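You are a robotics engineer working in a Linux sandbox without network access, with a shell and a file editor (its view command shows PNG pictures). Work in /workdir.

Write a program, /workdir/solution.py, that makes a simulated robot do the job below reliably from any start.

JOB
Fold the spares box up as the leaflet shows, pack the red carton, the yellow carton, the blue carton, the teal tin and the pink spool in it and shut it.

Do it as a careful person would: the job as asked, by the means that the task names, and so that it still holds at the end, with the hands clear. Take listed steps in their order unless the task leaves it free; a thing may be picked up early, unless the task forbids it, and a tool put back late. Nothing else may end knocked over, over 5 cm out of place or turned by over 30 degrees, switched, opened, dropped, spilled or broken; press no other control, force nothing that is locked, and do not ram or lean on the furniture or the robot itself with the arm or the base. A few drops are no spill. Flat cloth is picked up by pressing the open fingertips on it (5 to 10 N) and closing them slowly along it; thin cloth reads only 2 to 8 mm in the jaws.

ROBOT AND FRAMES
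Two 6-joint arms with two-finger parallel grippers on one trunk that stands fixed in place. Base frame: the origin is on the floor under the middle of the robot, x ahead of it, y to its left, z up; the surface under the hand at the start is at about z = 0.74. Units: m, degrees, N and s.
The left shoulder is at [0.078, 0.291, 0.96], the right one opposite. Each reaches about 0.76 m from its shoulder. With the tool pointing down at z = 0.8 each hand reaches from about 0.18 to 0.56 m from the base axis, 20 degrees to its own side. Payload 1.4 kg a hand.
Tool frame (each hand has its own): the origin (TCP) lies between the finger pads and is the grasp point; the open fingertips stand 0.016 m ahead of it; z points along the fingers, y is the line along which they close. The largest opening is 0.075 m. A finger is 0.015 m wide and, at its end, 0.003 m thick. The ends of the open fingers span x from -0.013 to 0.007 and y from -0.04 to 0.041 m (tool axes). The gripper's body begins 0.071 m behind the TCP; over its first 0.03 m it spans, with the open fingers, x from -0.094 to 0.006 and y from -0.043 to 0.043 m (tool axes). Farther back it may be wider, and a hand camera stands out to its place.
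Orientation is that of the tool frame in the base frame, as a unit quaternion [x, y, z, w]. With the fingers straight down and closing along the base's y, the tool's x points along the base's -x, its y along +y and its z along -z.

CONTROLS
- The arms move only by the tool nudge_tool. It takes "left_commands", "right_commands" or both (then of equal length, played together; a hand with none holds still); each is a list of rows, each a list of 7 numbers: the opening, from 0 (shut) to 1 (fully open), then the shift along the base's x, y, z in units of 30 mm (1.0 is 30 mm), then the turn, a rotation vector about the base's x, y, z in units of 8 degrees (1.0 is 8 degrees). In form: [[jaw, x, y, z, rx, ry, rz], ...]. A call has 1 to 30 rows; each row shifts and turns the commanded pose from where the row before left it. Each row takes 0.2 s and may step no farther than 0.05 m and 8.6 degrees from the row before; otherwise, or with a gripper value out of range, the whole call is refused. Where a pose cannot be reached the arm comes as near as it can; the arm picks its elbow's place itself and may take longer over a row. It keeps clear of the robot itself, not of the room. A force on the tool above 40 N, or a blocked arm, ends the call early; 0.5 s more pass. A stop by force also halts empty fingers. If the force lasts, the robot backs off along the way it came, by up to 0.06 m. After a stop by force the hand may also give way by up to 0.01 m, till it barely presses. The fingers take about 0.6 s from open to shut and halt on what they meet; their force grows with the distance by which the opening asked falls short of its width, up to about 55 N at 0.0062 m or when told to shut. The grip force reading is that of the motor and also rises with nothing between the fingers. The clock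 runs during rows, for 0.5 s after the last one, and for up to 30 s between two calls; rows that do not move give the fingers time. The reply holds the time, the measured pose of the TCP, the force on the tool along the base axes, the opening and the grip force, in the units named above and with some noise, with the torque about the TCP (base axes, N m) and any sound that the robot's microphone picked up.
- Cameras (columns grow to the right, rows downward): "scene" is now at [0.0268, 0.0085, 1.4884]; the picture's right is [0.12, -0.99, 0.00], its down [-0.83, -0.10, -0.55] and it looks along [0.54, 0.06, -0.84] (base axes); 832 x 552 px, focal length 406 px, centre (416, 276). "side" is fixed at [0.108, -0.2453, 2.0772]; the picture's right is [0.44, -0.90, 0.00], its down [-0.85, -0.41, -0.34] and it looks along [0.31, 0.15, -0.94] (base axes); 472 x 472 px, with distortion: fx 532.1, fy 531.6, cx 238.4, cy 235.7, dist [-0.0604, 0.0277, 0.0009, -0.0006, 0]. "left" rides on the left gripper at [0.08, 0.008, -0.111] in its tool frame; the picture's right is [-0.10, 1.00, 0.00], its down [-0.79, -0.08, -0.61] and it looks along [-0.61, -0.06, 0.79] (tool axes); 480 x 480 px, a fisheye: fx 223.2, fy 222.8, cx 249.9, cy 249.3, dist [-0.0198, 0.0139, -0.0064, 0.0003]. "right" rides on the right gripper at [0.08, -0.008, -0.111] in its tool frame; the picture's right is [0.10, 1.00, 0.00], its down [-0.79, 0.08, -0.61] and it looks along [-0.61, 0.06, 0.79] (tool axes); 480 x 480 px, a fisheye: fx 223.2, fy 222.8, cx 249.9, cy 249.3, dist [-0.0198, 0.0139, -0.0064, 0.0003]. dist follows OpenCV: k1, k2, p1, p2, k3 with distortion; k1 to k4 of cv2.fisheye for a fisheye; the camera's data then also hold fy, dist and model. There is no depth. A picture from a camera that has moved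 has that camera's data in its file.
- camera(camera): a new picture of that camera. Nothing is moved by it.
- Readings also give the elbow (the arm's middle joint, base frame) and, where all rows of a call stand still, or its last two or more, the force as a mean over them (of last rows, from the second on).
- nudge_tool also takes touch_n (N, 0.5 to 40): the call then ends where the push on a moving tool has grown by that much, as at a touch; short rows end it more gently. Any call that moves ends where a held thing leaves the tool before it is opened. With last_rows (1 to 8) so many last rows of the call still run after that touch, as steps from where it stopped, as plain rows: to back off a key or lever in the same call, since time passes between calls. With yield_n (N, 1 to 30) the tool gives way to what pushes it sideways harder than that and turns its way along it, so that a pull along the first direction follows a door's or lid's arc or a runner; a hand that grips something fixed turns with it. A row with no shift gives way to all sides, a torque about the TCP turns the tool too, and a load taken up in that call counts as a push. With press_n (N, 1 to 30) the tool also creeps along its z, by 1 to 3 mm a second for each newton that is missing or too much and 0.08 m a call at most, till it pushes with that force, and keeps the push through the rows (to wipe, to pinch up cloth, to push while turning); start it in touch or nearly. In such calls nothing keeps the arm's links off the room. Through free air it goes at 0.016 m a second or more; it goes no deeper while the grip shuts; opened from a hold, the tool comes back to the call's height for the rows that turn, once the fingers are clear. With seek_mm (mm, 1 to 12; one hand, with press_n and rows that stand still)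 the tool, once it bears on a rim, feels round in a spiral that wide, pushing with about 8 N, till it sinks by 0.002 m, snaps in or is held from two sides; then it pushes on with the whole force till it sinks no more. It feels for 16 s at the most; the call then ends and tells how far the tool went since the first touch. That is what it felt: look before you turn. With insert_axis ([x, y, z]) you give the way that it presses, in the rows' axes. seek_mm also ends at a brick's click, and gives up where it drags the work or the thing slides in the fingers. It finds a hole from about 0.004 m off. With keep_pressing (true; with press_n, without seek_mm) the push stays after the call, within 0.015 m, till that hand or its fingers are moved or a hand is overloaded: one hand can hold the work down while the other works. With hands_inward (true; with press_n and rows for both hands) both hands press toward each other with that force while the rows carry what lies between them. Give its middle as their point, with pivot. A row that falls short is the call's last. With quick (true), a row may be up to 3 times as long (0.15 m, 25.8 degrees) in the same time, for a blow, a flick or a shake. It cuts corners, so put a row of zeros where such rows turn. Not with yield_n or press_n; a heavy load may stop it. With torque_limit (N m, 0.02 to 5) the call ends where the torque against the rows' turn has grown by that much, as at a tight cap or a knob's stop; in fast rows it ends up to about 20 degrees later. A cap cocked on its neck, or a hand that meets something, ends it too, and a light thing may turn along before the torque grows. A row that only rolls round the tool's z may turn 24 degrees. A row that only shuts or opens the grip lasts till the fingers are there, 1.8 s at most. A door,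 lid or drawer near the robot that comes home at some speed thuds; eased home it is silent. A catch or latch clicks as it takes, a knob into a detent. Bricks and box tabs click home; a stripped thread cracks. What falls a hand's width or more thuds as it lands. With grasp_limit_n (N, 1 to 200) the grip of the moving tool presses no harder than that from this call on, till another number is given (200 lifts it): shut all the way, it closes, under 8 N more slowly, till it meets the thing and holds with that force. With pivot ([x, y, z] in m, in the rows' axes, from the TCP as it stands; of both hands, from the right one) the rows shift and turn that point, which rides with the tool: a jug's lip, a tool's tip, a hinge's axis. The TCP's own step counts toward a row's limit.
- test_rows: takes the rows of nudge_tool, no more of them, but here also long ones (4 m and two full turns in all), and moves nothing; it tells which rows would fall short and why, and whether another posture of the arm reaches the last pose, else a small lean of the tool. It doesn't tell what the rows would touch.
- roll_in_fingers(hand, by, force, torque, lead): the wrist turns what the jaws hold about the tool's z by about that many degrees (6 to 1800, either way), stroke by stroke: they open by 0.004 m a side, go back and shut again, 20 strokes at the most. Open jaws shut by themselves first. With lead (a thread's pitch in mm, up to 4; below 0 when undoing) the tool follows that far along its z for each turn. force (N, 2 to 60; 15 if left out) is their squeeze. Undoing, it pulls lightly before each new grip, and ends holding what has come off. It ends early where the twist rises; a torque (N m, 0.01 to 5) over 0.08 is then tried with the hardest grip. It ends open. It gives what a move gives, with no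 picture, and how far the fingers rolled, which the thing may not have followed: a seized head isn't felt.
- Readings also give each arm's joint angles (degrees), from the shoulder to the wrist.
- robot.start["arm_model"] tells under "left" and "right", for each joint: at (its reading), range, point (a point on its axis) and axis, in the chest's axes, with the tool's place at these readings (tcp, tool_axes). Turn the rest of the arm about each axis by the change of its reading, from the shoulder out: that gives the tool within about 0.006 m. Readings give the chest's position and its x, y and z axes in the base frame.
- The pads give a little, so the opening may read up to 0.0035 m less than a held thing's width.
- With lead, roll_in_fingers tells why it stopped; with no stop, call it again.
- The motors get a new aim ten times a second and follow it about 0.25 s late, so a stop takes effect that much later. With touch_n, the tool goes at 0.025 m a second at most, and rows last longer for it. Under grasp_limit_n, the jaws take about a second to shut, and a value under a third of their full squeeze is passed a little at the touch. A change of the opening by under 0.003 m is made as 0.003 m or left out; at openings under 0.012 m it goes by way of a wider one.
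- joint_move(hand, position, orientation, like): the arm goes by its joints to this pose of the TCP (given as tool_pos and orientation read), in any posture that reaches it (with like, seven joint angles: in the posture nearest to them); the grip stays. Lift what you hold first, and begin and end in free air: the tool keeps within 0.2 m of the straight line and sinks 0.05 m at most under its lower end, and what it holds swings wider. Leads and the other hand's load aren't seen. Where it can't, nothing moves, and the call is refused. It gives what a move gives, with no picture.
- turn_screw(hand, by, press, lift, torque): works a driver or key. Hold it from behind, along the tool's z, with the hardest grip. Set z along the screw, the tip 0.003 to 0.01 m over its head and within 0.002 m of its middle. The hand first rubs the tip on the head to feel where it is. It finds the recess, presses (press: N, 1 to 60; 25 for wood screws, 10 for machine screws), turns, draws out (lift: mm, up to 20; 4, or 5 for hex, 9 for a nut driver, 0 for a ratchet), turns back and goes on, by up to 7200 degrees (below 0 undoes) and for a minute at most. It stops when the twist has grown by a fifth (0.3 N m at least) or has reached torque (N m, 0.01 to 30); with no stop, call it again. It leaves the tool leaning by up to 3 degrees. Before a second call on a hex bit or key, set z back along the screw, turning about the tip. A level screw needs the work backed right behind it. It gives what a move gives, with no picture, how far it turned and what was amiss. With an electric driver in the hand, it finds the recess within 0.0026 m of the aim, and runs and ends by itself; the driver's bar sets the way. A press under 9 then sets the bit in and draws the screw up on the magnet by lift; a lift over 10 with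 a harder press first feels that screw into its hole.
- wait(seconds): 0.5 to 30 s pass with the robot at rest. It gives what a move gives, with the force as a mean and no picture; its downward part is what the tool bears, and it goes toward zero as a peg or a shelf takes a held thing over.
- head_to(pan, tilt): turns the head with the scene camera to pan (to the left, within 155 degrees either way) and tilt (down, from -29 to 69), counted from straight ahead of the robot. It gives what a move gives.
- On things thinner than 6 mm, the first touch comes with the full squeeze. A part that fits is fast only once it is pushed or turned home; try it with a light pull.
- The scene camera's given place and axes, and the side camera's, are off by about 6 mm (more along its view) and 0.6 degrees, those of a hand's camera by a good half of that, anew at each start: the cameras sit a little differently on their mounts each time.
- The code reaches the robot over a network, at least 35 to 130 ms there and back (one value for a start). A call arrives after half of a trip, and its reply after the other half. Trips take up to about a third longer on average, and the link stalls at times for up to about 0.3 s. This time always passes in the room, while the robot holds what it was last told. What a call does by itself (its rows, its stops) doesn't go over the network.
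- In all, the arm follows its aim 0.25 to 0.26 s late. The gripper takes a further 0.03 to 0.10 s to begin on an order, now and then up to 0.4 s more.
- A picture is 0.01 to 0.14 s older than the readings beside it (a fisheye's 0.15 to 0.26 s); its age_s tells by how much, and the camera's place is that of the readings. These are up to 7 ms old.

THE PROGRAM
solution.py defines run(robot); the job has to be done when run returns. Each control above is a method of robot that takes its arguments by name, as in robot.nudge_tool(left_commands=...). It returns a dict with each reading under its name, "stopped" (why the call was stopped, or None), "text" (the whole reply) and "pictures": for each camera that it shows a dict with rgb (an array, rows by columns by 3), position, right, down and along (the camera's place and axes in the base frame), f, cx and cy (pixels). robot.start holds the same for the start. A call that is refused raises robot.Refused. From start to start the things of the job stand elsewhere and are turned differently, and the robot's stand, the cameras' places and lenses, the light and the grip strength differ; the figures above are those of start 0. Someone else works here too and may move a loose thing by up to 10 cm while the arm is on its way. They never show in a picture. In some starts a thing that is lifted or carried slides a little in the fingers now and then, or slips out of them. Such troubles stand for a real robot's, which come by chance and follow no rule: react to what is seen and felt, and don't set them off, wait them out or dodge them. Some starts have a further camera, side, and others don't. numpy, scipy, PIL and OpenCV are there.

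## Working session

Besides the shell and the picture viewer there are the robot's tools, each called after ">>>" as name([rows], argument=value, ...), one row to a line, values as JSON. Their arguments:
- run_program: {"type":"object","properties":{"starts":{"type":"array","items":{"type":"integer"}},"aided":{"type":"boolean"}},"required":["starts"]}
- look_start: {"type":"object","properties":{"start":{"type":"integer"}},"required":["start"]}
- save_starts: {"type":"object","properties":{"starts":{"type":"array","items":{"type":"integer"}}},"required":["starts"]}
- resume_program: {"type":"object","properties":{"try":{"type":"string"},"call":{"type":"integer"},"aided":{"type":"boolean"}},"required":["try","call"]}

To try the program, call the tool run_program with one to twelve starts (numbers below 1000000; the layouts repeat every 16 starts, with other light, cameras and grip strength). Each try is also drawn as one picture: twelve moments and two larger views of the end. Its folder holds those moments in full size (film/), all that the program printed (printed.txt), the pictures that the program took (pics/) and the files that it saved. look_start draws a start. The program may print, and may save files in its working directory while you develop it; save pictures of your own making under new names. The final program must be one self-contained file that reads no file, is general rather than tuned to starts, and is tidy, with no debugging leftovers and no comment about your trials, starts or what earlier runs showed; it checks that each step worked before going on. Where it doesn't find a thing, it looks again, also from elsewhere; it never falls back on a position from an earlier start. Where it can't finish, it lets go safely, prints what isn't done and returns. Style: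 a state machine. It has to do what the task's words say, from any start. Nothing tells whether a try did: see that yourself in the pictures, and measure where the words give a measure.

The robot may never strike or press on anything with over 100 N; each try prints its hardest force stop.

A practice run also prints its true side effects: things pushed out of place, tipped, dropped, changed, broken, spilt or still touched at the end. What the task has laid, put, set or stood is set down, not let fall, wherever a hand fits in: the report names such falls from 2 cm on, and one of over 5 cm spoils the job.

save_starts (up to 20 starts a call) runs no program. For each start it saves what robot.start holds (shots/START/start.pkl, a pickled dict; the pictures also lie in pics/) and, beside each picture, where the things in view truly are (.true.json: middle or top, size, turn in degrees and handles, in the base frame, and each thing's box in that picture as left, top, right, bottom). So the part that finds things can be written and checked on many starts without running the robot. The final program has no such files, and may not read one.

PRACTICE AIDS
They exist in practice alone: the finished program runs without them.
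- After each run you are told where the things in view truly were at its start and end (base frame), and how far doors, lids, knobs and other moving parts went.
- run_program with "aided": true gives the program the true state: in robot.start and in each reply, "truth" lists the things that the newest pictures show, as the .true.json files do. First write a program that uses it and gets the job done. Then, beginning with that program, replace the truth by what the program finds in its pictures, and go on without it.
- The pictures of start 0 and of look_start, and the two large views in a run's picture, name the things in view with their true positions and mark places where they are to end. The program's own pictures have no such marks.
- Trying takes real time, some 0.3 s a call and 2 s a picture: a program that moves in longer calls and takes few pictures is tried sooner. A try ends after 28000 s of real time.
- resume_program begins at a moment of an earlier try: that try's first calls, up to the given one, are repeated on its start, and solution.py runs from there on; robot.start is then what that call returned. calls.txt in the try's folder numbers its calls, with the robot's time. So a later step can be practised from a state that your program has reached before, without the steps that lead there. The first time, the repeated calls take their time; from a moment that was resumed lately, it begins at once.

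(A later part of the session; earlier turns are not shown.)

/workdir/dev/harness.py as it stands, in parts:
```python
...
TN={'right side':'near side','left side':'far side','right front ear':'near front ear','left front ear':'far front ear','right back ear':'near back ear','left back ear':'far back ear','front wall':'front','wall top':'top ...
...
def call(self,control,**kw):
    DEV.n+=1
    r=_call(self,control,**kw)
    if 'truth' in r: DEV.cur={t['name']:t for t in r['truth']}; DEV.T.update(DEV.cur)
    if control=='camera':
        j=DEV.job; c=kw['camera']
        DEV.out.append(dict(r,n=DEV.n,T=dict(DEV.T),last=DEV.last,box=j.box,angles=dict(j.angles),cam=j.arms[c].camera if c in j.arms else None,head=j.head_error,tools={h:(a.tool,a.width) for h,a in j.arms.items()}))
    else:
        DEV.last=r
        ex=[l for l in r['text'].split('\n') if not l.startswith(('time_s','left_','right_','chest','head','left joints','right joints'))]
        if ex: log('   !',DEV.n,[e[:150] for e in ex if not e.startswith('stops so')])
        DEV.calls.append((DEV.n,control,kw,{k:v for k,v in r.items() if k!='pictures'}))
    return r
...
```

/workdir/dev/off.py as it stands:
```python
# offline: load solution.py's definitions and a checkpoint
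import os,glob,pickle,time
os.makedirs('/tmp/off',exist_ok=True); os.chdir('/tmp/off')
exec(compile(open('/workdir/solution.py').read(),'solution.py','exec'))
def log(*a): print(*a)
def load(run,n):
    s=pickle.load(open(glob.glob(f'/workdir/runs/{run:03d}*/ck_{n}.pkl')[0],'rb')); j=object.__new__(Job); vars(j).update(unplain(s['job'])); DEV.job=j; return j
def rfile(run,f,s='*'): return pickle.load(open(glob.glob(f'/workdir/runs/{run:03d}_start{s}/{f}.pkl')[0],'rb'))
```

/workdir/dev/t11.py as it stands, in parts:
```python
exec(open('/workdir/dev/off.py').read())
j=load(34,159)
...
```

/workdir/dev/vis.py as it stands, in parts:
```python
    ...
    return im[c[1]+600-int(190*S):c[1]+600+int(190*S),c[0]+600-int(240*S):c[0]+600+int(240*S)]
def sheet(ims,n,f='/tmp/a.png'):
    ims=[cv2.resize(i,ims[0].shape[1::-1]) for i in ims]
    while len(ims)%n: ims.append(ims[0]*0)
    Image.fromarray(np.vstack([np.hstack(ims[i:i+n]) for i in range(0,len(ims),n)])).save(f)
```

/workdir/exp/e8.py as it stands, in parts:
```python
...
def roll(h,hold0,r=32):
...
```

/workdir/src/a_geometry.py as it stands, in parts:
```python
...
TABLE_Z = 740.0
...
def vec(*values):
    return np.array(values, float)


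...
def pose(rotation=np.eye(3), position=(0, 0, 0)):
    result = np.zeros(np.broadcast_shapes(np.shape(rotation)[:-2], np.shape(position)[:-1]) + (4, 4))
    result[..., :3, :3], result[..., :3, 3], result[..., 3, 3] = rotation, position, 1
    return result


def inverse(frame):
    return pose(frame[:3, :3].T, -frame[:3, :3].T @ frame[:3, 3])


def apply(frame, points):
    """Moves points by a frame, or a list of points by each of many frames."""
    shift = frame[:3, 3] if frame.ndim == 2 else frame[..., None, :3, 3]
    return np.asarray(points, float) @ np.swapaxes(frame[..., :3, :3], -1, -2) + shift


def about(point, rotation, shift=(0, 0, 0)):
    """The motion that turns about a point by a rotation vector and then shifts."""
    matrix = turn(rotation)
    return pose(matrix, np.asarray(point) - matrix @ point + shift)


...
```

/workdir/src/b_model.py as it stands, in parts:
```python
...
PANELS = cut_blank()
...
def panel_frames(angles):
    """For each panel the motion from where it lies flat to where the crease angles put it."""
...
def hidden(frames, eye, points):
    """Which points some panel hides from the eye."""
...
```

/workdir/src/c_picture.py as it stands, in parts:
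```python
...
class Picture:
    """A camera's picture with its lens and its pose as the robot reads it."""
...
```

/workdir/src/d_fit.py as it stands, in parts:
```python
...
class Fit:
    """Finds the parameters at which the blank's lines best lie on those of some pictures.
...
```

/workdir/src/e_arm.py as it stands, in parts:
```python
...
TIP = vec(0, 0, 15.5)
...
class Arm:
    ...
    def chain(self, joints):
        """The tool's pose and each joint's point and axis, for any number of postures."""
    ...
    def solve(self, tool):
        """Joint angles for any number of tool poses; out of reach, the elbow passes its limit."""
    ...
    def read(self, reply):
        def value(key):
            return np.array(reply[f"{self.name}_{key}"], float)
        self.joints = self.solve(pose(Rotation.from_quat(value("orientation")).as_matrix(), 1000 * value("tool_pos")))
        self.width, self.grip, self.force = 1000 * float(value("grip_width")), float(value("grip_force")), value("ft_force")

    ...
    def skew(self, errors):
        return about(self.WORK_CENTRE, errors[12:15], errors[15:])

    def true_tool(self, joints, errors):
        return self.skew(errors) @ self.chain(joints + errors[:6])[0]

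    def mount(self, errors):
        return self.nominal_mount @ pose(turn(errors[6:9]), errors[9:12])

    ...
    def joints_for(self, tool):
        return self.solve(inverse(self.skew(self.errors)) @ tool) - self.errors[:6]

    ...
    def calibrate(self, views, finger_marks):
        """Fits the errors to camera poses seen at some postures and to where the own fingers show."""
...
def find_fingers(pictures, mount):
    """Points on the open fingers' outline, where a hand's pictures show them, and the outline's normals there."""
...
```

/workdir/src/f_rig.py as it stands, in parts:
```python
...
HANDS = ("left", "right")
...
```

>>> run_program(starts=[11,22,43], aided=true)

```text
start 11: the program ran to its end; ended at 378 s after 186 calls; force stops 0; side effects: none; picture: runs/037_start11/film.png
truly, at the start (base frame, m): spares box middle [0.439, -0.161, 0.741], turned -179.0 degrees; red carton middle [0.283, 0.11, 0.751], turned -91.0 degrees; spares box inside top [0.439, -0.163, 0.743], turned -179.0 degrees; yellow carton middle [0.372, 0.09, 0.751], turned -105.0 degrees; blue carton middle [0.527, 0.086, 0.751], turned -97.0 degrees; teal tin middle [0.365, 0.164, 0.751], turned -97.0 degrees; pink spool middle [0.477, 0.172, 0.748], turned -100.0 degrees; spares box right side middle [0.313, -0.163, 0.741], turned to 0.0 degrees (shut 90.0, open 0.0); spares box right back ear middle [0.316, -0.279, 0.741], turned to 0.0 degrees (shut 90.0, open 0.0); spares box right front ear middle [0.311, -0.046, 0.741], turned to -0.0 degrees (shut 90.0, open 0.0); spares box back wall middle [0.442, -0.277, 0.741], turned to -0.0 degrees (shut 90.0, open 0.0); spares box front wall middle [0.437, -0.045, 0.741], turned to -0.0 degrees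 (shut 90.0, open 0.0); spares box wall top middle [0.437, -0.017, 0.741], turned to -0.0 degrees (shut 90.0, open 0.0); spares box inner wall middle [0.436, 0.011, 0.741], turned to 0.0 degrees (shut 90.0, open 0.0); spares box left side middle [0.566, -0.159, 0.741], turned to 0.0 degrees (shut 90.0, open 0.0); spares box left back ear middle [0.568, -0.274, 0.741], turned to 0.0 degrees (shut 90.0, open 0.0)
truly, at the end (base frame, m): spares box middle [0.439, -0.161, 0.741], turned -179.0 degrees; red carton middle [0.283, 0.11, 0.751], turned -91.0 degrees; spares box inside top [0.439, -0.163, 0.743], turned -179.0 degrees; yellow carton middle [0.372, 0.09, 0.751], turned -105.0 degrees; blue carton middle [0.527, 0.086, 0.751], turned -97.0 degrees; teal tin middle [0.365, 0.164, 0.751], turned -97.0 degrees; pink spool middle [0.477, 0.172, 0.748], turned -100.0 degrees; spares box right lid wing middle [0.328, -0.393, 0.741], turned to 0.0 degrees (shut 90.0, open 0.0); spares box lid flap middle [0.446, -0.495, 0.741], turned to 0.0 degrees (shut 90.0, open 0.0); spares box lid middle [0.444, -0.388, 0.741], turned to 0.0 degrees (shut 90.0, open 0.0); spares box right back ear middle [0.316, -0.279, 0.741], turned to 0.0 degrees (shut 90.0, open 0.0); spares box back wall middle [0.442, -0.277, 0.741], turned to -0.0 degrees (shut 90.0, open 0.0); spares box left lid wing middle [0.56, -0.389, 0.741], turned to 0.0 degrees (shut 90.0, open 0.0)
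truly, parts that move: spares box right side turns from 90 (shut) to 0 (open) degrees: 0 at the start, 0 to 0 on the way, 0 at the end; spares box right back ear turns from 90 (shut) to 0 (open) degrees: 0 at the start, 0 to 0 on the way, 0 at the end; spares box right front ear turns from 90 (shut) to 0 (open) degrees: -0 at the start, -0 to -0 on the way, -0 at the end; spares box back wall turns from 90 (shut) to 0 (open) degrees: -0 at the start, -0 to -0 on the way, -0 at the end; spares box front wall turns from 90 (shut) to 0 (open) degrees: -0 at the start, -0 to -0 on the way, -0 at the end; spares box wall top turns from 90 (shut) to 0 (open) degrees: -0 at the start, -0 to -0 on the way, -0 at the end; spares box inner wall turns from 90 (shut) to 0 (open) degrees: 0 at the start, 0 to 0 on the way, 0 at the end; spares box left side turns from 90 (shut) to 0 (open) degrees: 0 at the start, 0 to 0 on the way, 0 at the end

start 22: the program ran to its end; ended at 372 s after 185 calls; force stops 0; side effects: none; picture: runs/037_start22/film.png
truly, at the start (base frame, m): spares box middle [0.45, -0.1, 0.741], turned 170.0 degrees; red carton middle [0.325, 0.161, 0.751], turned -89.0 degrees; spares box inside top [0.45, -0.102, 0.743], turned 170.0 degrees; yellow carton middle [0.414, 0.178, 0.751], turned -103.0 degrees; blue carton middle [0.528, 0.202, 0.751], turned -96.0 degrees; teal tin middle [0.364, 0.268, 0.751], turned -100.0 degrees; pink spool middle [0.458, 0.274, 0.748], turned -93.0 degrees; spares box right side middle [0.326, -0.078, 0.741], turned to 0.0 degrees (shut 90.0, open 0.0); spares box right front ear middle [0.347, 0.037, 0.741], turned to -0.0 degrees (shut 90.0, open 0.0); spares box right back ear middle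 [0.306, -0.192, 0.741], turned to 0.0 degrees (shut 90.0, open 0.0); spares box front wall middle [0.471, 0.014, 0.741], turned to -0.0 degrees (shut 90.0, open 0.0); spares box back wall middle [0.43, -0.215, 0.741], turned to -0.0 degrees (shut 90.0, open 0.0); spares box wall top middle [0.476, 0.041, 0.741], turned to -0.0 degrees (shut 90.0, open 0.0); spares box inner wall middle [0.481, 0.068, 0.741], turned to 0.0 degrees (shut 90.0, open 0.0); spares box right lid wing middle [0.296, -0.307, 0.741], turned to 0.0 degrees (shut 90.0, open 0.0); spares box left side middle [0.575, -0.123, 0.741], turned to 0.0 degrees (shut 90.0, open 0.0)
truly, at the end (base frame, m): spares box middle [0.45, -0.1, 0.741], turned 170.0 degrees; red carton middle [0.325, 0.161, 0.751], turned -89.0 degrees; spares box inside top [0.45, -0.102, 0.743], turned 170.0 degrees; yellow carton middle [0.414, 0.178, 0.751], turned -103.0 degrees; blue carton middle [0.528, 0.202, 0.751], turned -96.0 degrees; teal tin middle [0.364, 0.268, 0.751], turned -100.0 degrees; pink spool middle [0.458, 0.274, 0.748], turned -93.0 degrees; spares box lid flap middle [0.392, -0.429, 0.741], turned to 0.0 degrees (shut 90.0, open 0.0); spares box right lid wing middle [0.296, -0.307, 0.741], turned to 0.0 degrees (shut 90.0, open 0.0); spares box lid middle [0.41, -0.324, 0.741], turned to 0.0 degrees (shut 90.0, open 0.0); spares box left lid wing middle [0.524, -0.348, 0.741], turned to 0.0 degrees (shut 90.0, open 0.0); spares box right back ear middle [0.306, -0.192, 0.741], turned to 0.0 degrees (shut 90.0, open 0.0)
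truly, parts that move: spares box right side turns from 90 (shut) to 0 (open) degrees: 0 at the start, 0 to 0 on the way, 0 at the end; spares box right front ear turns from 90 (shut) to 0 (open) degrees: -0 at the start, -0 to -0 on the way, -0 at the end; spares box right back ear turns from 90 (shut) to 0 (open) degrees: 0 at the start, 0 to 0 on the way, 0 at the end; spares box front wall turns from 90 (shut) to 0 (open) degrees: -0 at the start, -0 to -0 on the way, -0 at the end; spares box back wall turns from 90 (shut) to 0 (open) degrees: -0 at the start, -0 to -0 on the way, -0 at the end; spares box wall top turns from 90 (shut) to 0 (open) degrees: -0 at the start, -0 to -0 on the way, -0 at the end; spares box inner wall turns from 90 (shut) to 0 (open) degrees: 0 at the start, 0 to 0 on the way, 0 at the end; spares box right lid wing turns from 90 (shut) to 0 (open) degrees: 0 at the start, 0 to 0 on the way, 0 at the end

start 43: the program ran to its end; ended at 381 s after 186 calls; force stops 0; side effects: none; picture: runs/037_start43/film.png
truly, at the start (base frame, m): spares box middle [0.44, -0.161, 0.741], turned -179.0 degrees; red carton middle [0.283, 0.11, 0.751], turned -91.0 degrees; spares box inside top [0.44, -0.162, 0.743], turned -179.0 degrees; yellow carton middle [0.372, 0.091, 0.751], turned -105.0 degrees; blue carton middle [0.527, 0.086, 0.751], turned -97.0 degrees; teal tin middle [0.365, 0.165, 0.751], turned -97.0 degrees; pink spool middle [0.477, 0.172, 0.748], turned -100.0 degrees; spares box right front ear middle [0.311, -0.046, 0.741], turned to -0.0 degrees (shut 90.0, open 0.0); spares box right side middle [0.313, -0.163, 0.741], turned to 0.0 degrees (shut 90.0, open 0.0); spares box front wall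 middle [0.437, -0.044, 0.741], turned to -0.0 degrees (shut 90.0, open 0.0); spares box wall top middle [0.437, -0.017, 0.741], turned to -0.0 degrees (shut 90.0, open 0.0); spares box inner wall middle [0.436, 0.011, 0.741], turned to 0.0 degrees (shut 90.0, open 0.0); spares box right back ear middle [0.316, -0.279, 0.741], turned to 0.0 degrees (shut 90.0, open 0.0); spares box back wall middle [0.442, -0.277, 0.741], turned to -0.0 degrees (shut 90.0, open 0.0); spares box left front ear middle [0.563, -0.041, 0.741], turned to -0.0 degrees (shut 90.0, open 0.0); spares box left side middle [0.566, -0.158, 0.741], turned to 0.0 degrees (shut 90.0, open 0.0)
truly, at the end (base frame, m): spares box middle [0.44, -0.161, 0.741], turned -179.0 degrees; red carton middle [0.283, 0.11, 0.751], turned -91.0 degrees; spares box inside top [0.44, -0.162, 0.743], turned -179.0 degrees; yellow carton middle [0.372, 0.091, 0.751], turned -105.0 degrees; blue carton middle [0.527, 0.086, 0.751], turned -97.0 degrees; teal tin middle [0.365, 0.165, 0.751], turned -97.0 degrees; pink spool middle [0.477, 0.172, 0.748], turned -100.0 degrees; spares box right lid wing middle [0.328, -0.393, 0.741], turned to 0.0 degrees (shut 90.0, open 0.0); spares box lid flap middle [0.446, -0.494, 0.741], turned to 0.0 degrees (shut 90.0, open 0.0); spares box lid middle [0.444, -0.388, 0.741], turned to 0.0 degrees (shut 90.0, open 0.0); spares box right back ear middle [0.316, -0.279, 0.741], turned to 0.0 degrees (shut 90.0, open 0.0); spares box back wall middle [0.442, -0.277, 0.741], turned to -0.0 degrees (shut 90.0, open 0.0); spares box left lid wing middle [0.56, -0.389, 0.741], turned to 0.0 degrees (shut 90.0, open 0.0); spares box right side middle [0.313, -0.163, 0.741], turned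 to 0.0 degrees (shut 90.0, open 0.0)
truly, parts that move: spares box right front ear turns from 90 (shut) to 0 (open) degrees: -0 at the start, -0 to -0 on the way, -0 at the end; spares box right side turns from 90 (shut) to 0 (open) degrees: 0 at the start, 0 to 0 on the way, 0 at the end; spares box front wall turns from 90 (shut) to 0 (open) degrees: -0 at the start, -0 to -0 on the way, -0 at the end; spares box wall top turns from 90 (shut) to 0 (open) degrees: -0 at the start, -0 to -0 on the way, -0 at the end; spares box inner wall turns from 90 (shut) to 0 (open) degrees: 0 at the start, 0 to 0 on the way, 0 at the end; spares box right back ear turns from 90 (shut) to 0 (open) degrees: 0 at the start, 0 to 0 on the way, 0 at the end; spares box back wall turns from 90 (shut) to 0 (open) degrees: -0 at the start, -0 to -0 on the way, -0 at the end; spares box left front ear turns from 90 (shut) to 0 (open) degrees: -0 at the start, -0 to -0 on the way, -0 at the end
```

```bash
cd /workdir && ./lg
```

```text
== 037_start11
== 037_start22
== 037_start43
```

```bash
cd /workdir && cat > dev/t12.py <<'E'
exec(open('/workdir/dev/off.py').read())
D={}
for s in (11,22,43):
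    out=rfile(37,'out',s); box=out[1]['box']
    for h in HANDS:
        V=[]; pics=[]
        for o in out[1:]:
            if h not in o['pictures']: continue
            p=Picture(o['pictures'][h]); cam=inverse(box)@o['cam']; tip=apply(inverse(box)@o['tools'][h][0],TIP)
            f=Fit([p],lambda x:([about(tip,x[:3],x[3:])@cam],{}),[3,3,3,10,10,8]); pics.append(p)
            V.append(dict(tool=o['tools'][h][0],cam=box@f.cameras[0],n=f.matched,share=f.share,err=f.error,mount=inverse(o['tools'][h][0])@o['cam']))
        fm=find_fingers(pics,V[0]['mount'])
        D[s,h]=V,(out[[h in o['pictures'] for o in out].index(True)]['pictures'][h],)+fm[1:],box
pickle.dump(D,open('/workdir/dev/cal37.pkl','wb'))
E
time python3 dev/t12.py
cat > dev/t13.py <<'E'
exec(open('/workdir/dev/off.py').read())
D=pickle.load(open('/workdir/dev/cal37.pkl','rb')); j=load(34,159)
import matplotlib; matplotlib.use('Agg'); import matplotlib.pyplot as plt
fig,ax=plt.subplots(6,6,figsize=(18,13))
for row,((s,h),(V,fm,box)) in enumerate(D.items()):
    A=j.arms[h]; A.errors=np.zeros(18); A.nominal_mount=V[0]['mount']
    V=[v for v in V if v['share']>.7 and v['n']>45]
    views=[(A.solve(v['tool']),v['cam']) for v in V]
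    e=A.calibrate(views,(Picture(fm[0]),)+fm[1:])
    q=np.array([v[0] for v in views]); T=np.array([v[1]@inverse(A.mount(A.errors)) for v in views])
    dq=A.joints_for(T)-q
    dp=apply(T,[TIP])[:,0]-apply(A.true_tool(q,A.errors),[TIP])[:,0]
    print(s,h,len(V),'%.2f'%e,A.errors,'tip rms',dp.std(0),'max',np.abs(dp).max(0))
    tools,pts,hg=A.chain(q+A.errors[:6]); com=apply(tools,[(-30,0,-100)])
    tau=(np.cross(hg,com-pts)*-Z).sum(-1)
    for k in range(6): ax[row,k].plot(tau[:,k] if k else q[:,0],dq[:,k],'.'); ax[row,k].set_ylim(-2.5,2.5); ax[row,k].grid()
plt.tight_layout(); plt.savefig('/tmp/a.png',dpi=75)
E
python3 dev/t13.py
```

```text
real	0m47.659s
user	1m29.084s
sys	0m0.467s
Traceback (most recent call last):
  File "/workdir/dev/t13.py", line 3, in <module>
    import matplotlib; matplotlib.use('Agg'); import matplotlib.pyplot as plt
    ^^^^^^^^^^^^^^^^^
ModuleNotFoundError: No module named 'matplotlib'
```

```bash
cd /workdir && cat >> dev/off.py <<'E'
def scatter(x,y,ylim,W=260,H=170):
    im=np.full((H,W,3),255,np.uint8); lo,hi=min(x.min(),0),max(x.max(),0)
    fx=lambda v:int(8+(W-16)*(v-lo)/(hi-lo+1e-9)); fy=lambda v:int(H/2-v/ylim*H/2)
    cv2.rectangle(im,(0,0),(W-1,H-1),(0,0,0)); cv2.line(im,(fx(0),0),(fx(0),H),(180,180,180))
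    for v in (-1,0,1): cv2.line(im,(0,fy(v)),(W,fy(v)),(200,200,200))
    for a,b in zip(x,y): cv2.circle(im,(fx(a),fy(b)),2,(200,0,0),-1)
    cv2.putText(im,'%.0f..%.0f'%(lo,hi),(3,12),0,.4,(0,0,0)); return im
def grid(ims,n): cv2.imwrite('/tmp/a.png',np.vstack([np.hstack(ims[i:i+n]) for i in range(0,len(ims),n)]))
E
sed -i '/matplotlib/d; s/^fig,ax.*/ims=[]/; s/ax\[row,k\].plot(\(.*\),dq\[:,k\].*/ims.append(scatter(\1,dq[:,k],2.5))/; s/^plt.*/grid(ims,6)/' dev/t13.py; python3 dev/t13.py
```

```text
11 left 44 1.08 [ 0.8  0.9  0.  -1.5  1.2 -0.6  0.2  0.1 -0.3  0.3  2.9 -6.   0.3 -0.7  0.   0.8  1.7  5. ] tip rms [0.9 0.9 0.7] max [2.3 2.1 2.2]
11 right 45 1.29 [ 1.   0.5  0.1  3.6  3.3 -0.8 -0.   0.1  0.1  0.4  0.8  5.4  0.4 -0.7  0.5 24.   5.8  2.5] tip rms [1.3 1.  0.6] max [3.3 2.2 1.2]
22 left 44 1.18 [-0.5  0.8  0.1 -2.  -2.1 -2.6 -0.2  0.  -0.1 -4.   1.3 -1.3 -0.  -0.9 -0.1 -3.3  2.5  6.2] tip rms [1.1 0.9 1.1] max [5.1 2.  6. ]
22 right 45 1.15 [-0.2  1.2  0.1 -0.8 -0.5  2.1  0.1 -0.1 -0.2  1.2 -0.   5.6  0.1 -1.  -0.   2.2  1.1  7.5] tip rms [0.9 1.  0.8] max [2.  2.5 1.9]
43 left 44 1.22 [ 0.4  0.9  0.2 -1.7  1.2 -0.7  0.5 -0.2 -0.3  0.1  0.5 -4.2  0.3 -0.7 -0.3  2.3  3.1  5.8] tip rms [1.1 1.  0.9] max [2.7 2.1 2.8]
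43 right 45 1.14 [ 0.7  0.7  0.2  3.5  3.3 -0.7  0.1  0.  -0.1  0.5 -1.7  3.7  0.4 -0.7  0.3 21.7  7.   3.1] tip rms [1.2 0.9 0.5] max [3.6 2.1 1.3]
```

View /tmp/a.png

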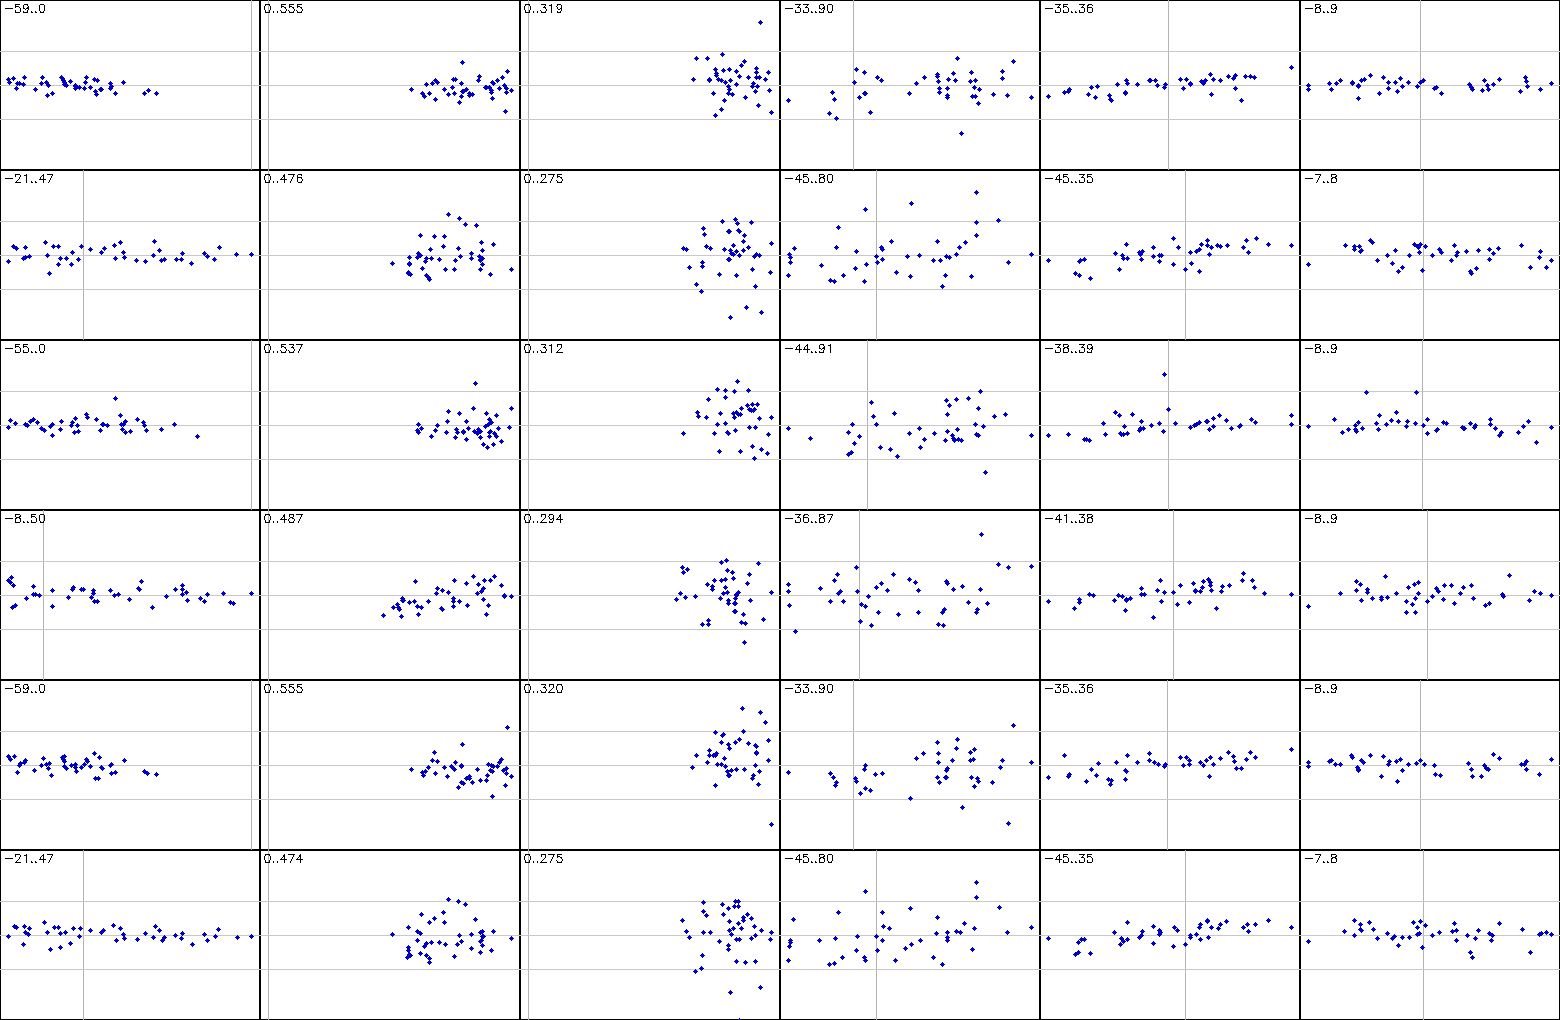

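```bash
cd /workdir && cat > dev/t14.py <<'E'
exec(open('/workdir/dev/off.py').read())
D=pickle.load(open('/workdir/dev/cal37.pkl','rb'))
for ck in ((20,39),(30,105),(34,159),(36,191)):
  j=load(*ck)
  for h in HANDS:
    V,fm,box=D[11,h]; A=j.arms[h]
    V=[v for v in V if v['share']>.7 and v['n']>45]
    views=[(A.solve(v['tool']),v['cam']) for v in V]
    q=np.array([v[0] for v in views]); T=np.array([v[1]@inverse(A.mount(A.errors)) for v in views])
    dp=apply(T,[TIP+Z*70])[:,0]-apply(A.true_tool(q,A.errors),[TIP+Z*70])[:,0]
    print(ck,h,A.errors,'mean',dp.mean(0),'rms',dp.std(0))
# sag model
def tt(A,q,e):
    tools,pts,hg=A.chain(q); com=apply(tools,[(-30,0,-100)]); tau=(np.cross(hg,com-pts)*-Z).sum(-1)
    mid=(np.cross(hg,pts[:,2:3]-pts)*-Z).sum(-1)
    d=np.zeros_like(q); d[:,1]=e[18]*(tau[:,1]+mid[:,1]-600)/600; d[:,2]=e[19]*(tau[:,2]-260)/260; d[:,3]=e[20]*np.tanh(tau[:,3]/15); d[:,4]=e[21]*np.tanh(tau[:,4]/15)
    return A.skew(e[:18])@A.chain(q+e[:6]+d)[0]
def fit(A,q,C,fm,sp):
    pic,points,pixels,across=fm
    def mis(e):
        M=A.mount(e); told=tt(A,q,e); seen=C@inverse(M); below=seen[:,:3,3]*[1,1,0]+Z*TABLE_Z
        mo=told@np.linalg.inv(seen)
        return np.r_[e/sp,((pic.pixels(apply(inverse(M),points))-pixels)*across).sum(1)/.6,((apply(mo,below[:,None])[:,0]-below)/.7).ravel(),Rotation.from_matrix(mo[:,:3,:3]).as_rotvec(degrees=True).ravel()/.3]
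    return least_squares(mis,np.zeros(22),loss='soft_l1',f_scale=2,x_scale=sp).x
def ev(A,q,C,e):
    seen=C@inverse(A.mount(e)); below=seen[:,:3,3]*[1,1,0]+Z*TABLE_Z; return apply(tt(A,q,e)@np.linalg.inv(seen),below[:,None])[:,0]-below
np.set_printoptions(precision=2)
for (s,h),(V,fm,box) in D.items():
    A=j.arms[h]; A.nominal_mount=V[0]['mount']; fm=(Picture(fm[0]),)+fm[1:]
    V=[v for v in V if v['share']>.7 and v['n']>45]; q=np.array([A.solve(v['tool']) for v in V]); C=np.array([v['cam'] for v in V])
    for ex in ([1e-3]*4,[2,2,.5,.5]):
        sp=np.r_[A.ERROR_SPREAD,ex]; e=fit(A,q,C,fm,sp)
        print(s,h,e[[1,12,13,18,19,20,21]],'all',ev(A,q,C,e).std(0),*[(n,np.sqrt(np.mean([ev(A,q,C,fit(A,q[k:k+n],C[k:k+n],fm,sp))**2 for k in (0,14,28)],(0,1)))) for n in (8,14)])
E
python3 dev/t14.py
```

```text
(20, 39) left [ 0.7  0.4  0.4 -1.6  1.2 -0.5  0.5  0.2 -0.3  0.   3.3 -4.4  0.3 -0.4 -0.   0.7  2.5  3.4] mean [ 0.1 -0.5  0.6] rms [1.1 1.4 0.8]
(20, 39) right [ 1.3  0.4  1.   2.6  3.5 -0.6  0.   0.1  0.1  0.3  0.7  5.5  0.4 -0.2  0.6 24.3  5.3  4.6] mean [ 0.  -0.4 -0.1] rms [1.4 1.3 0.9]
(30, 105) left [ 0.7  0.4  0.4 -1.6  1.2 -0.5  0.5  0.2 -0.3  0.   3.3 -4.4  0.3 -0.4 -0.   0.7  2.5  3.4] mean [ 0.1 -0.5  0.6] rms [1.1 1.4 0.8]
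(30, 105) right [ 1.3  0.4  1.   2.6  3.5 -0.6  0.   0.1  0.1  0.3  0.7  5.5  0.1 -0.3  0.6 23.7  4.9  4.3] mean [ 0.7 -0.  -0.5] rms [1.4 1.3 1.1]
(34, 159) left [ 0.7  0.4  0.4 -1.6  1.2 -0.5  0.5  0.2 -0.3  0.   3.3 -4.4  0.3 -0.4 -0.   0.7  2.5  3.4] mean [ 0.1 -0.5  0.6] rms [1.1 1.4 0.8]
(34, 159) right [ 1.3  0.4  1.   2.6  3.5 -0.6  0.   0.1  0.1  0.3  0.7  5.5  0.3 -0.8  0.6 23.8  4.9  4.3] mean [0.7 0.1 0. ] rms [1.4 1.3 1.1]
(36, 191) left [ 0.7  0.4  0.4 -1.6  1.2 -0.5  0.5  0.2 -0.3  0.   3.3 -4.4  0.3 -0.4 -0.   0.7  2.5  3.4] mean [ 0.1 -0.5  0.6] rms [1.1 1.4 0.8]
(36, 191) right [ 1.3  0.4  1.   2.6  3.5 -0.6  0.   0.1  0.1  0.3  0.7  5.5 -0.1  0.2  0.6 22.5  4.2  2.9] mean [1.7 0.6 0.1] rms [1.4 1.2 1.8]
11 left [ 0.92  0.27 -0.66  0.    0.    0.    0.  ] all [0.87 1.06 0.68] (8, array([1.25, 1.48, 0.96])) (14, array([1.09, 1.37, 0.8 ]))
11 left [ 0.57 -0.08 -0.98  0.51  0.06  0.21  0.25] all [0.74 0.8  0.7 ] (8, array([1.29, 1.31, 0.88])) (14, array([0.93, 1.07, 0.8 ]))
11 right [ 0.55  0.4  -0.7   0.    0.    0.    0.  ] all [1.28 1.07 0.6 ] (8, array([1.72, 1.82, 0.98])) (14, array([1.59, 1.35, 0.75]))
11 right [ 0.45  0.41 -0.87  0.33  0.4   0.24  0.25] all [0.79 0.84 0.55] (8, array([1.2 , 1.2 , 0.76])) (14, array([1.09, 1.1 , 0.68]))
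22 left [ 0.77 -0.03 -0.92  0.    0.    0.    0.  ] all [0.97 1.   1.06] (8, array([1.34, 1.36, 1.36])) (14, array([1.19, 1.22, 1.23]))
22 left [ 0.57 -0.31 -1.14  0.41  0.37  0.13  0.2 ] all [0.95 0.76 1.04] (8, array([1.27, 1.05, 1.29])) (14, array([1.15, 0.95, 1.13]))
22 right [ 1.18  0.05 -1.05  0.    0.    0.    0.  ] all [0.87 1.12 0.79] (8, array([1.34, 1.56, 1.14])) (14, array([1.19, 1.3 , 0.88]))
22 right [ 0.63  0.08 -1.02  0.55  0.37  0.12  0.23] all [0.76 0.89 0.71] (8, array([1.25, 1.12, 1.03])) (14, array([1.  , 1.  , 0.79]))
43 left [ 0.87  0.29 -0.68  0.    0.    0.    0.  ] all [1.04 1.14 0.89] (8, array([1.5 , 1.68, 1.12])) (14, array([1.26, 1.47, 0.99]))
43 left [ 0.6  -0.13 -1.04  0.53  0.14  0.2   0.28] all [0.93 0.81 0.85] (8, array([1.63, 1.56, 0.97])) (14, array([1.12, 1.15, 0.9 ]))
43 right [ 0.67  0.41 -0.69  0.    0.    0.    0.  ] all [1.13 0.94 0.54] (8, array([1.51, 1.73, 0.76])) (14, array([1.38, 1.11, 0.66]))
43 right [ 0.4   0.41 -0.77  0.46  0.23  0.23  0.19] all [0.76 0.74 0.49] (8, array([1.09, 1.08, 0.69])) (14, array([0.96, 0.89, 0.59]))
```

```bash
cd /workdir && cat >> dev/off.py <<'E'
def overlay(p,cam,angles,S=1.6,crop=None,color=(0,255,0)):
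    """cam: pose in box frame"""
    im=cv2.resize(p.rgb,None,fx=S,fy=S,interpolation=cv2.INTER_CUBIC); im=(255*(im/255.)**0.8).astype(np.uint8)
    fr=panel_frames(angles); v=inverse(cam)
    for n,P in PANELS.items():
        face=3 if apply(inverse(fr[n]),cam[:3,3])[2]>1.5 else 0
        for a,b in zip(P.corners,np.roll(P.corners,-1,0)):
            pts=np.linspace(a,b,int(np.linalg.norm(a-b)/8)+2); pts=apply(fr[n],np.c_[pts,np.full(len(pts),face)])
            pts=pts[~hidden(fr,cam[:3,3],pts)]
            for q in ((p.pixels(apply(v,pts))+.5)*S-.5): cv2.circle(im,tuple((q*16).astype(int).tolist()),12,color,-1,cv2.LINE_AA,4)
    if p.fisheye: return np.ascontiguousarray(im[::-1,::-1,::-1][int(110*S):])
    c=(p.pixels(apply(v,vec(0,-60,40)))*S).astype(int); im=np.pad(im,((900,900),(900,900),(0,0)))
    return np.ascontiguousarray(im[c[1]+900-296:c[1]+900+296,c[0]+900-384:c[0]+900+384,::-1])
def tangles(o): return {TN[n[11:]]:t['now'] for n,t in o['T'].items() if 'now' in t}
E
cat > dev/t15.py <<'E'
exec(open('/workdir/dev/off.py').read())
ims=[]
box=rfile(36,'out')[6]['box']; print(box)
for r,i in ((36,1),(36,3),(34,4),(36,6)):
    o=rfile(r,'out')[i]; (c,d),=o['pictures'].items(); print(c,d.get('age_s'),o['box'][:3,3])
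    ims.append(overlay(Picture(d),inverse(box)@o['cam'],tangles(o)))
grid(ims,2)
E
python3 dev/t15.py
```

```text
[[   1.    -0.     0.   420.5]
 [   0.     1.     0.  -204.6]
 [   0.     0.     1.   740. ]
 [   0.     0.     0.     1. ]]
right 0.225 [ 419.1 -204.9  740. ]
right 0.233 [ 427.3 -198.7  740. ]
right 0.221 [ 415.4 -204.9  740. ]
left 0.235 [ 420.5 -204.6  740. ]
```

View /tmp/a.png

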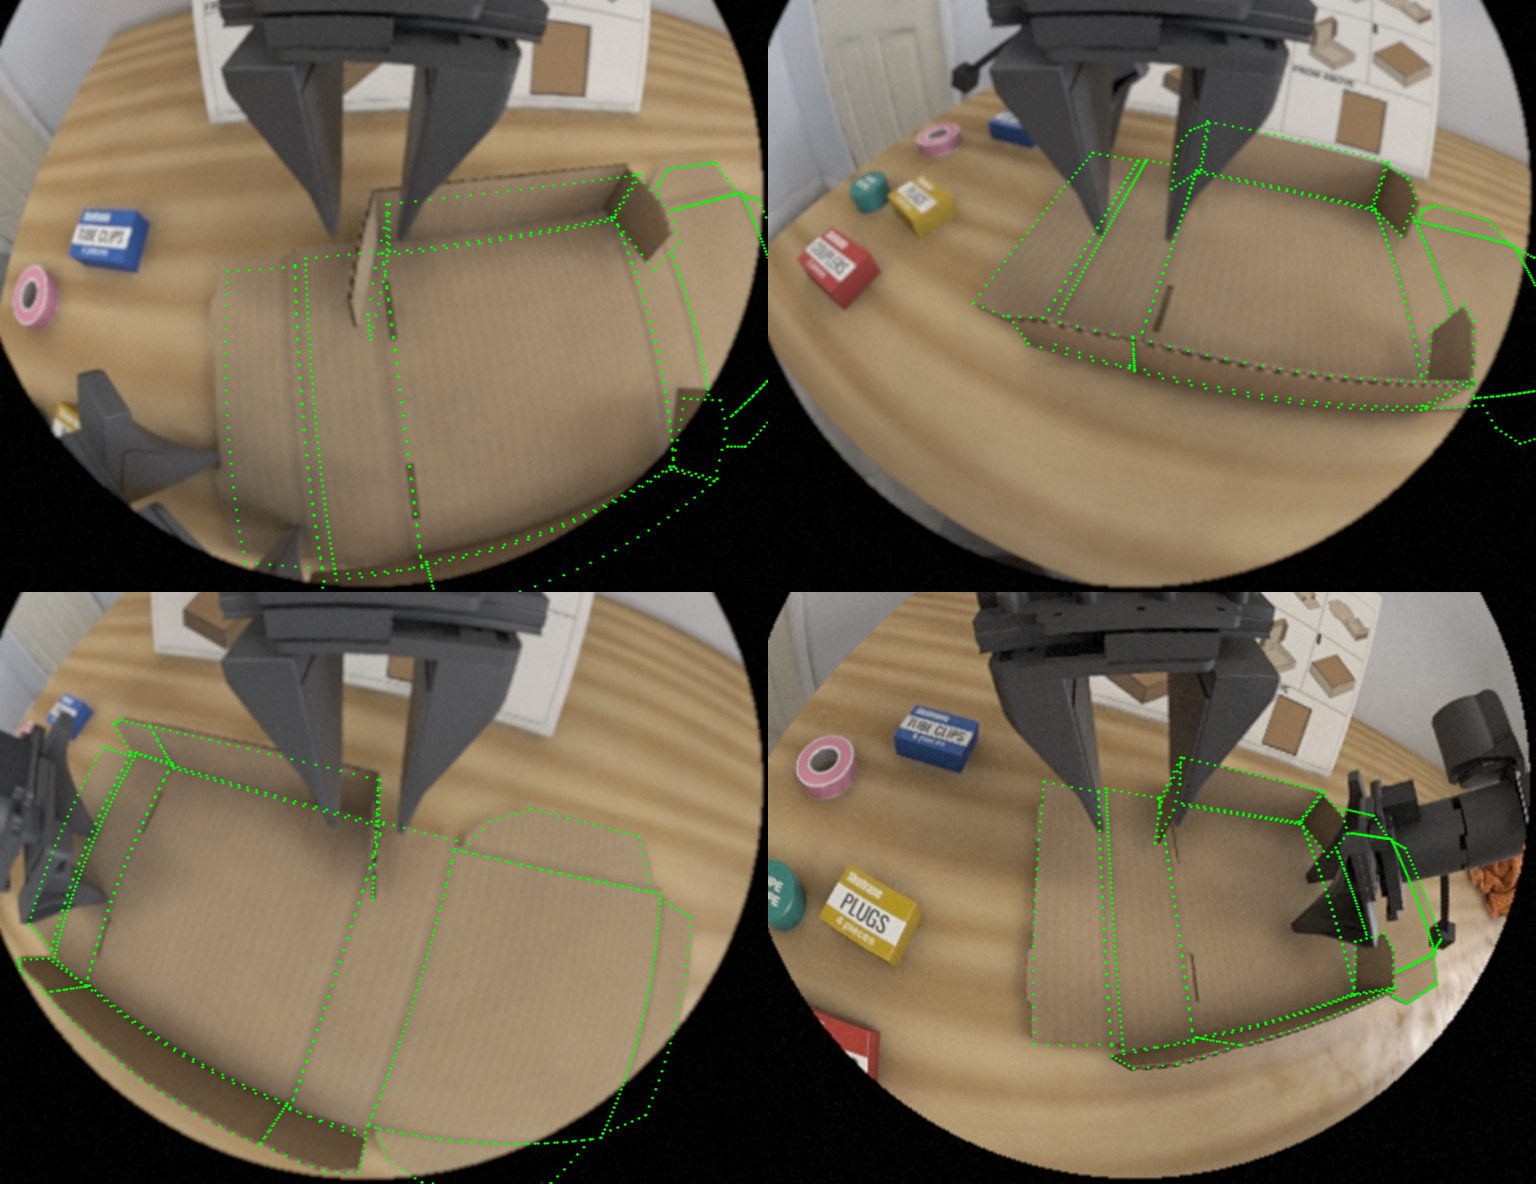

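```bash
cd /workdir && cat > dev/t15.py <<'E'
exec(open('/workdir/dev/off.py').read())
j=load(34,159)
np.set_printoptions(precision=2)
for r,i in ((36,1),(36,3),(34,4),(36,6)):
    o=rfile(r,'out')[i]; (c,d),=o['pictures'].items(); A=j.arms[c]
    if r==36 and i==1: print([k for k in o]); print(o['text'][:300])
    A.read(o['last']); p=Picture(d)
    q2=A.solve(p.pose@inverse(A.nominal_mount))
    print(c,A.joints,'read',o['last'][c+'_joint angles'],'pic-joints',q2-A.joints,o['last']['time_s'],o.get('time_s'))
    tr=[t for t in rfile(r,'trace') if t[0]==c and np.allclose(t[2],A.joints)]
    print('   aim',tr[0][1][-1]-A.joints,tr[0][1][-4:,1:4].ravel())
V,fm,box=pickle.load(open('/workdir/dev/cal37.pkl','rb'))[11,'right']
q=np.array([j.arms['right'].solve(v['tool']) for v in V]); print(q.min(0),q.max(0))
E
python3 dev/t15.py
```

```text
['stopped', 'text', 'taken', 'truth', 'pictures', 'n', 'T', 'last', 'box', 'angles', 'cam', 'head', 'tools']
taken
right [19.05 69.88 28.53 83.13 -7.45 31.72] read [19.1, 69.4, 0.0, 29.5, 82.6, 82.6, 31.7] pic-joints [-0.02  0.38 -0.79  0.4   0.03 -0.01] 424.2 None
   aim [-0.22  0.62 -1.09  3.66 -0.13 -0.09] [69.3  31.57 83.84 69.83 29.65 85.24 70.5  27.43 86.79 70.5  27.43 86.79]
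right [ 36.03  13.46 122.47  25.64   3.89  24.7 ] read [36.0, 13.4, 0.0, 122.6, 25.6, 93.9, 24.7] pic-joints [-0.03  0.16 -0.18  0.11  0.05 -0.01] 476.6 None
   aim [ 0.01 -0.71  0.12  0.13  0.18  0.17] [ 15.13 123.09  22.84  13.92 122.86  24.3   12.75 122.59  25.77  12.75 122.59  25.77]
right [ -0.49  62.63  43.01  82.77  -3.45 -10.64] read [-0.6, 62.3, 0.0, 43.6, 82.5, 86.5, -10.7] pic-joints [-0.    0.09 -0.16  0.04 -0.1   0.07] 322.6 None
   aim [-0.3   0.46 -0.99  0.62 -0.14 -0.1 ] [62.48 45.43 80.59 62.75 43.79 81.96 63.09 42.03 83.39 63.09 42.03 83.39]
left [-35.91  46.32  68.97  50.51  14.81 -38.69] read [35.9, 46.2, 0.0, 69.1, 50.5, 75.2, 38.8] pic-joints [ 0.07  0.13 -0.44  0.25  0.05  0.04] 534.1 None
   aim [ 0.28 -0.31 -0.71  0.63  0.25  0.39] [48.47 72.69 44.23 47.54 71.4  46.46 46.71 69.92 48.76 46.01 68.26 51.13]
[-20.75   2.79  50.29 -14.37 -27.6  -99.43] [ 46.67  57.35 144.46  77.91  29.02 108.34]
```

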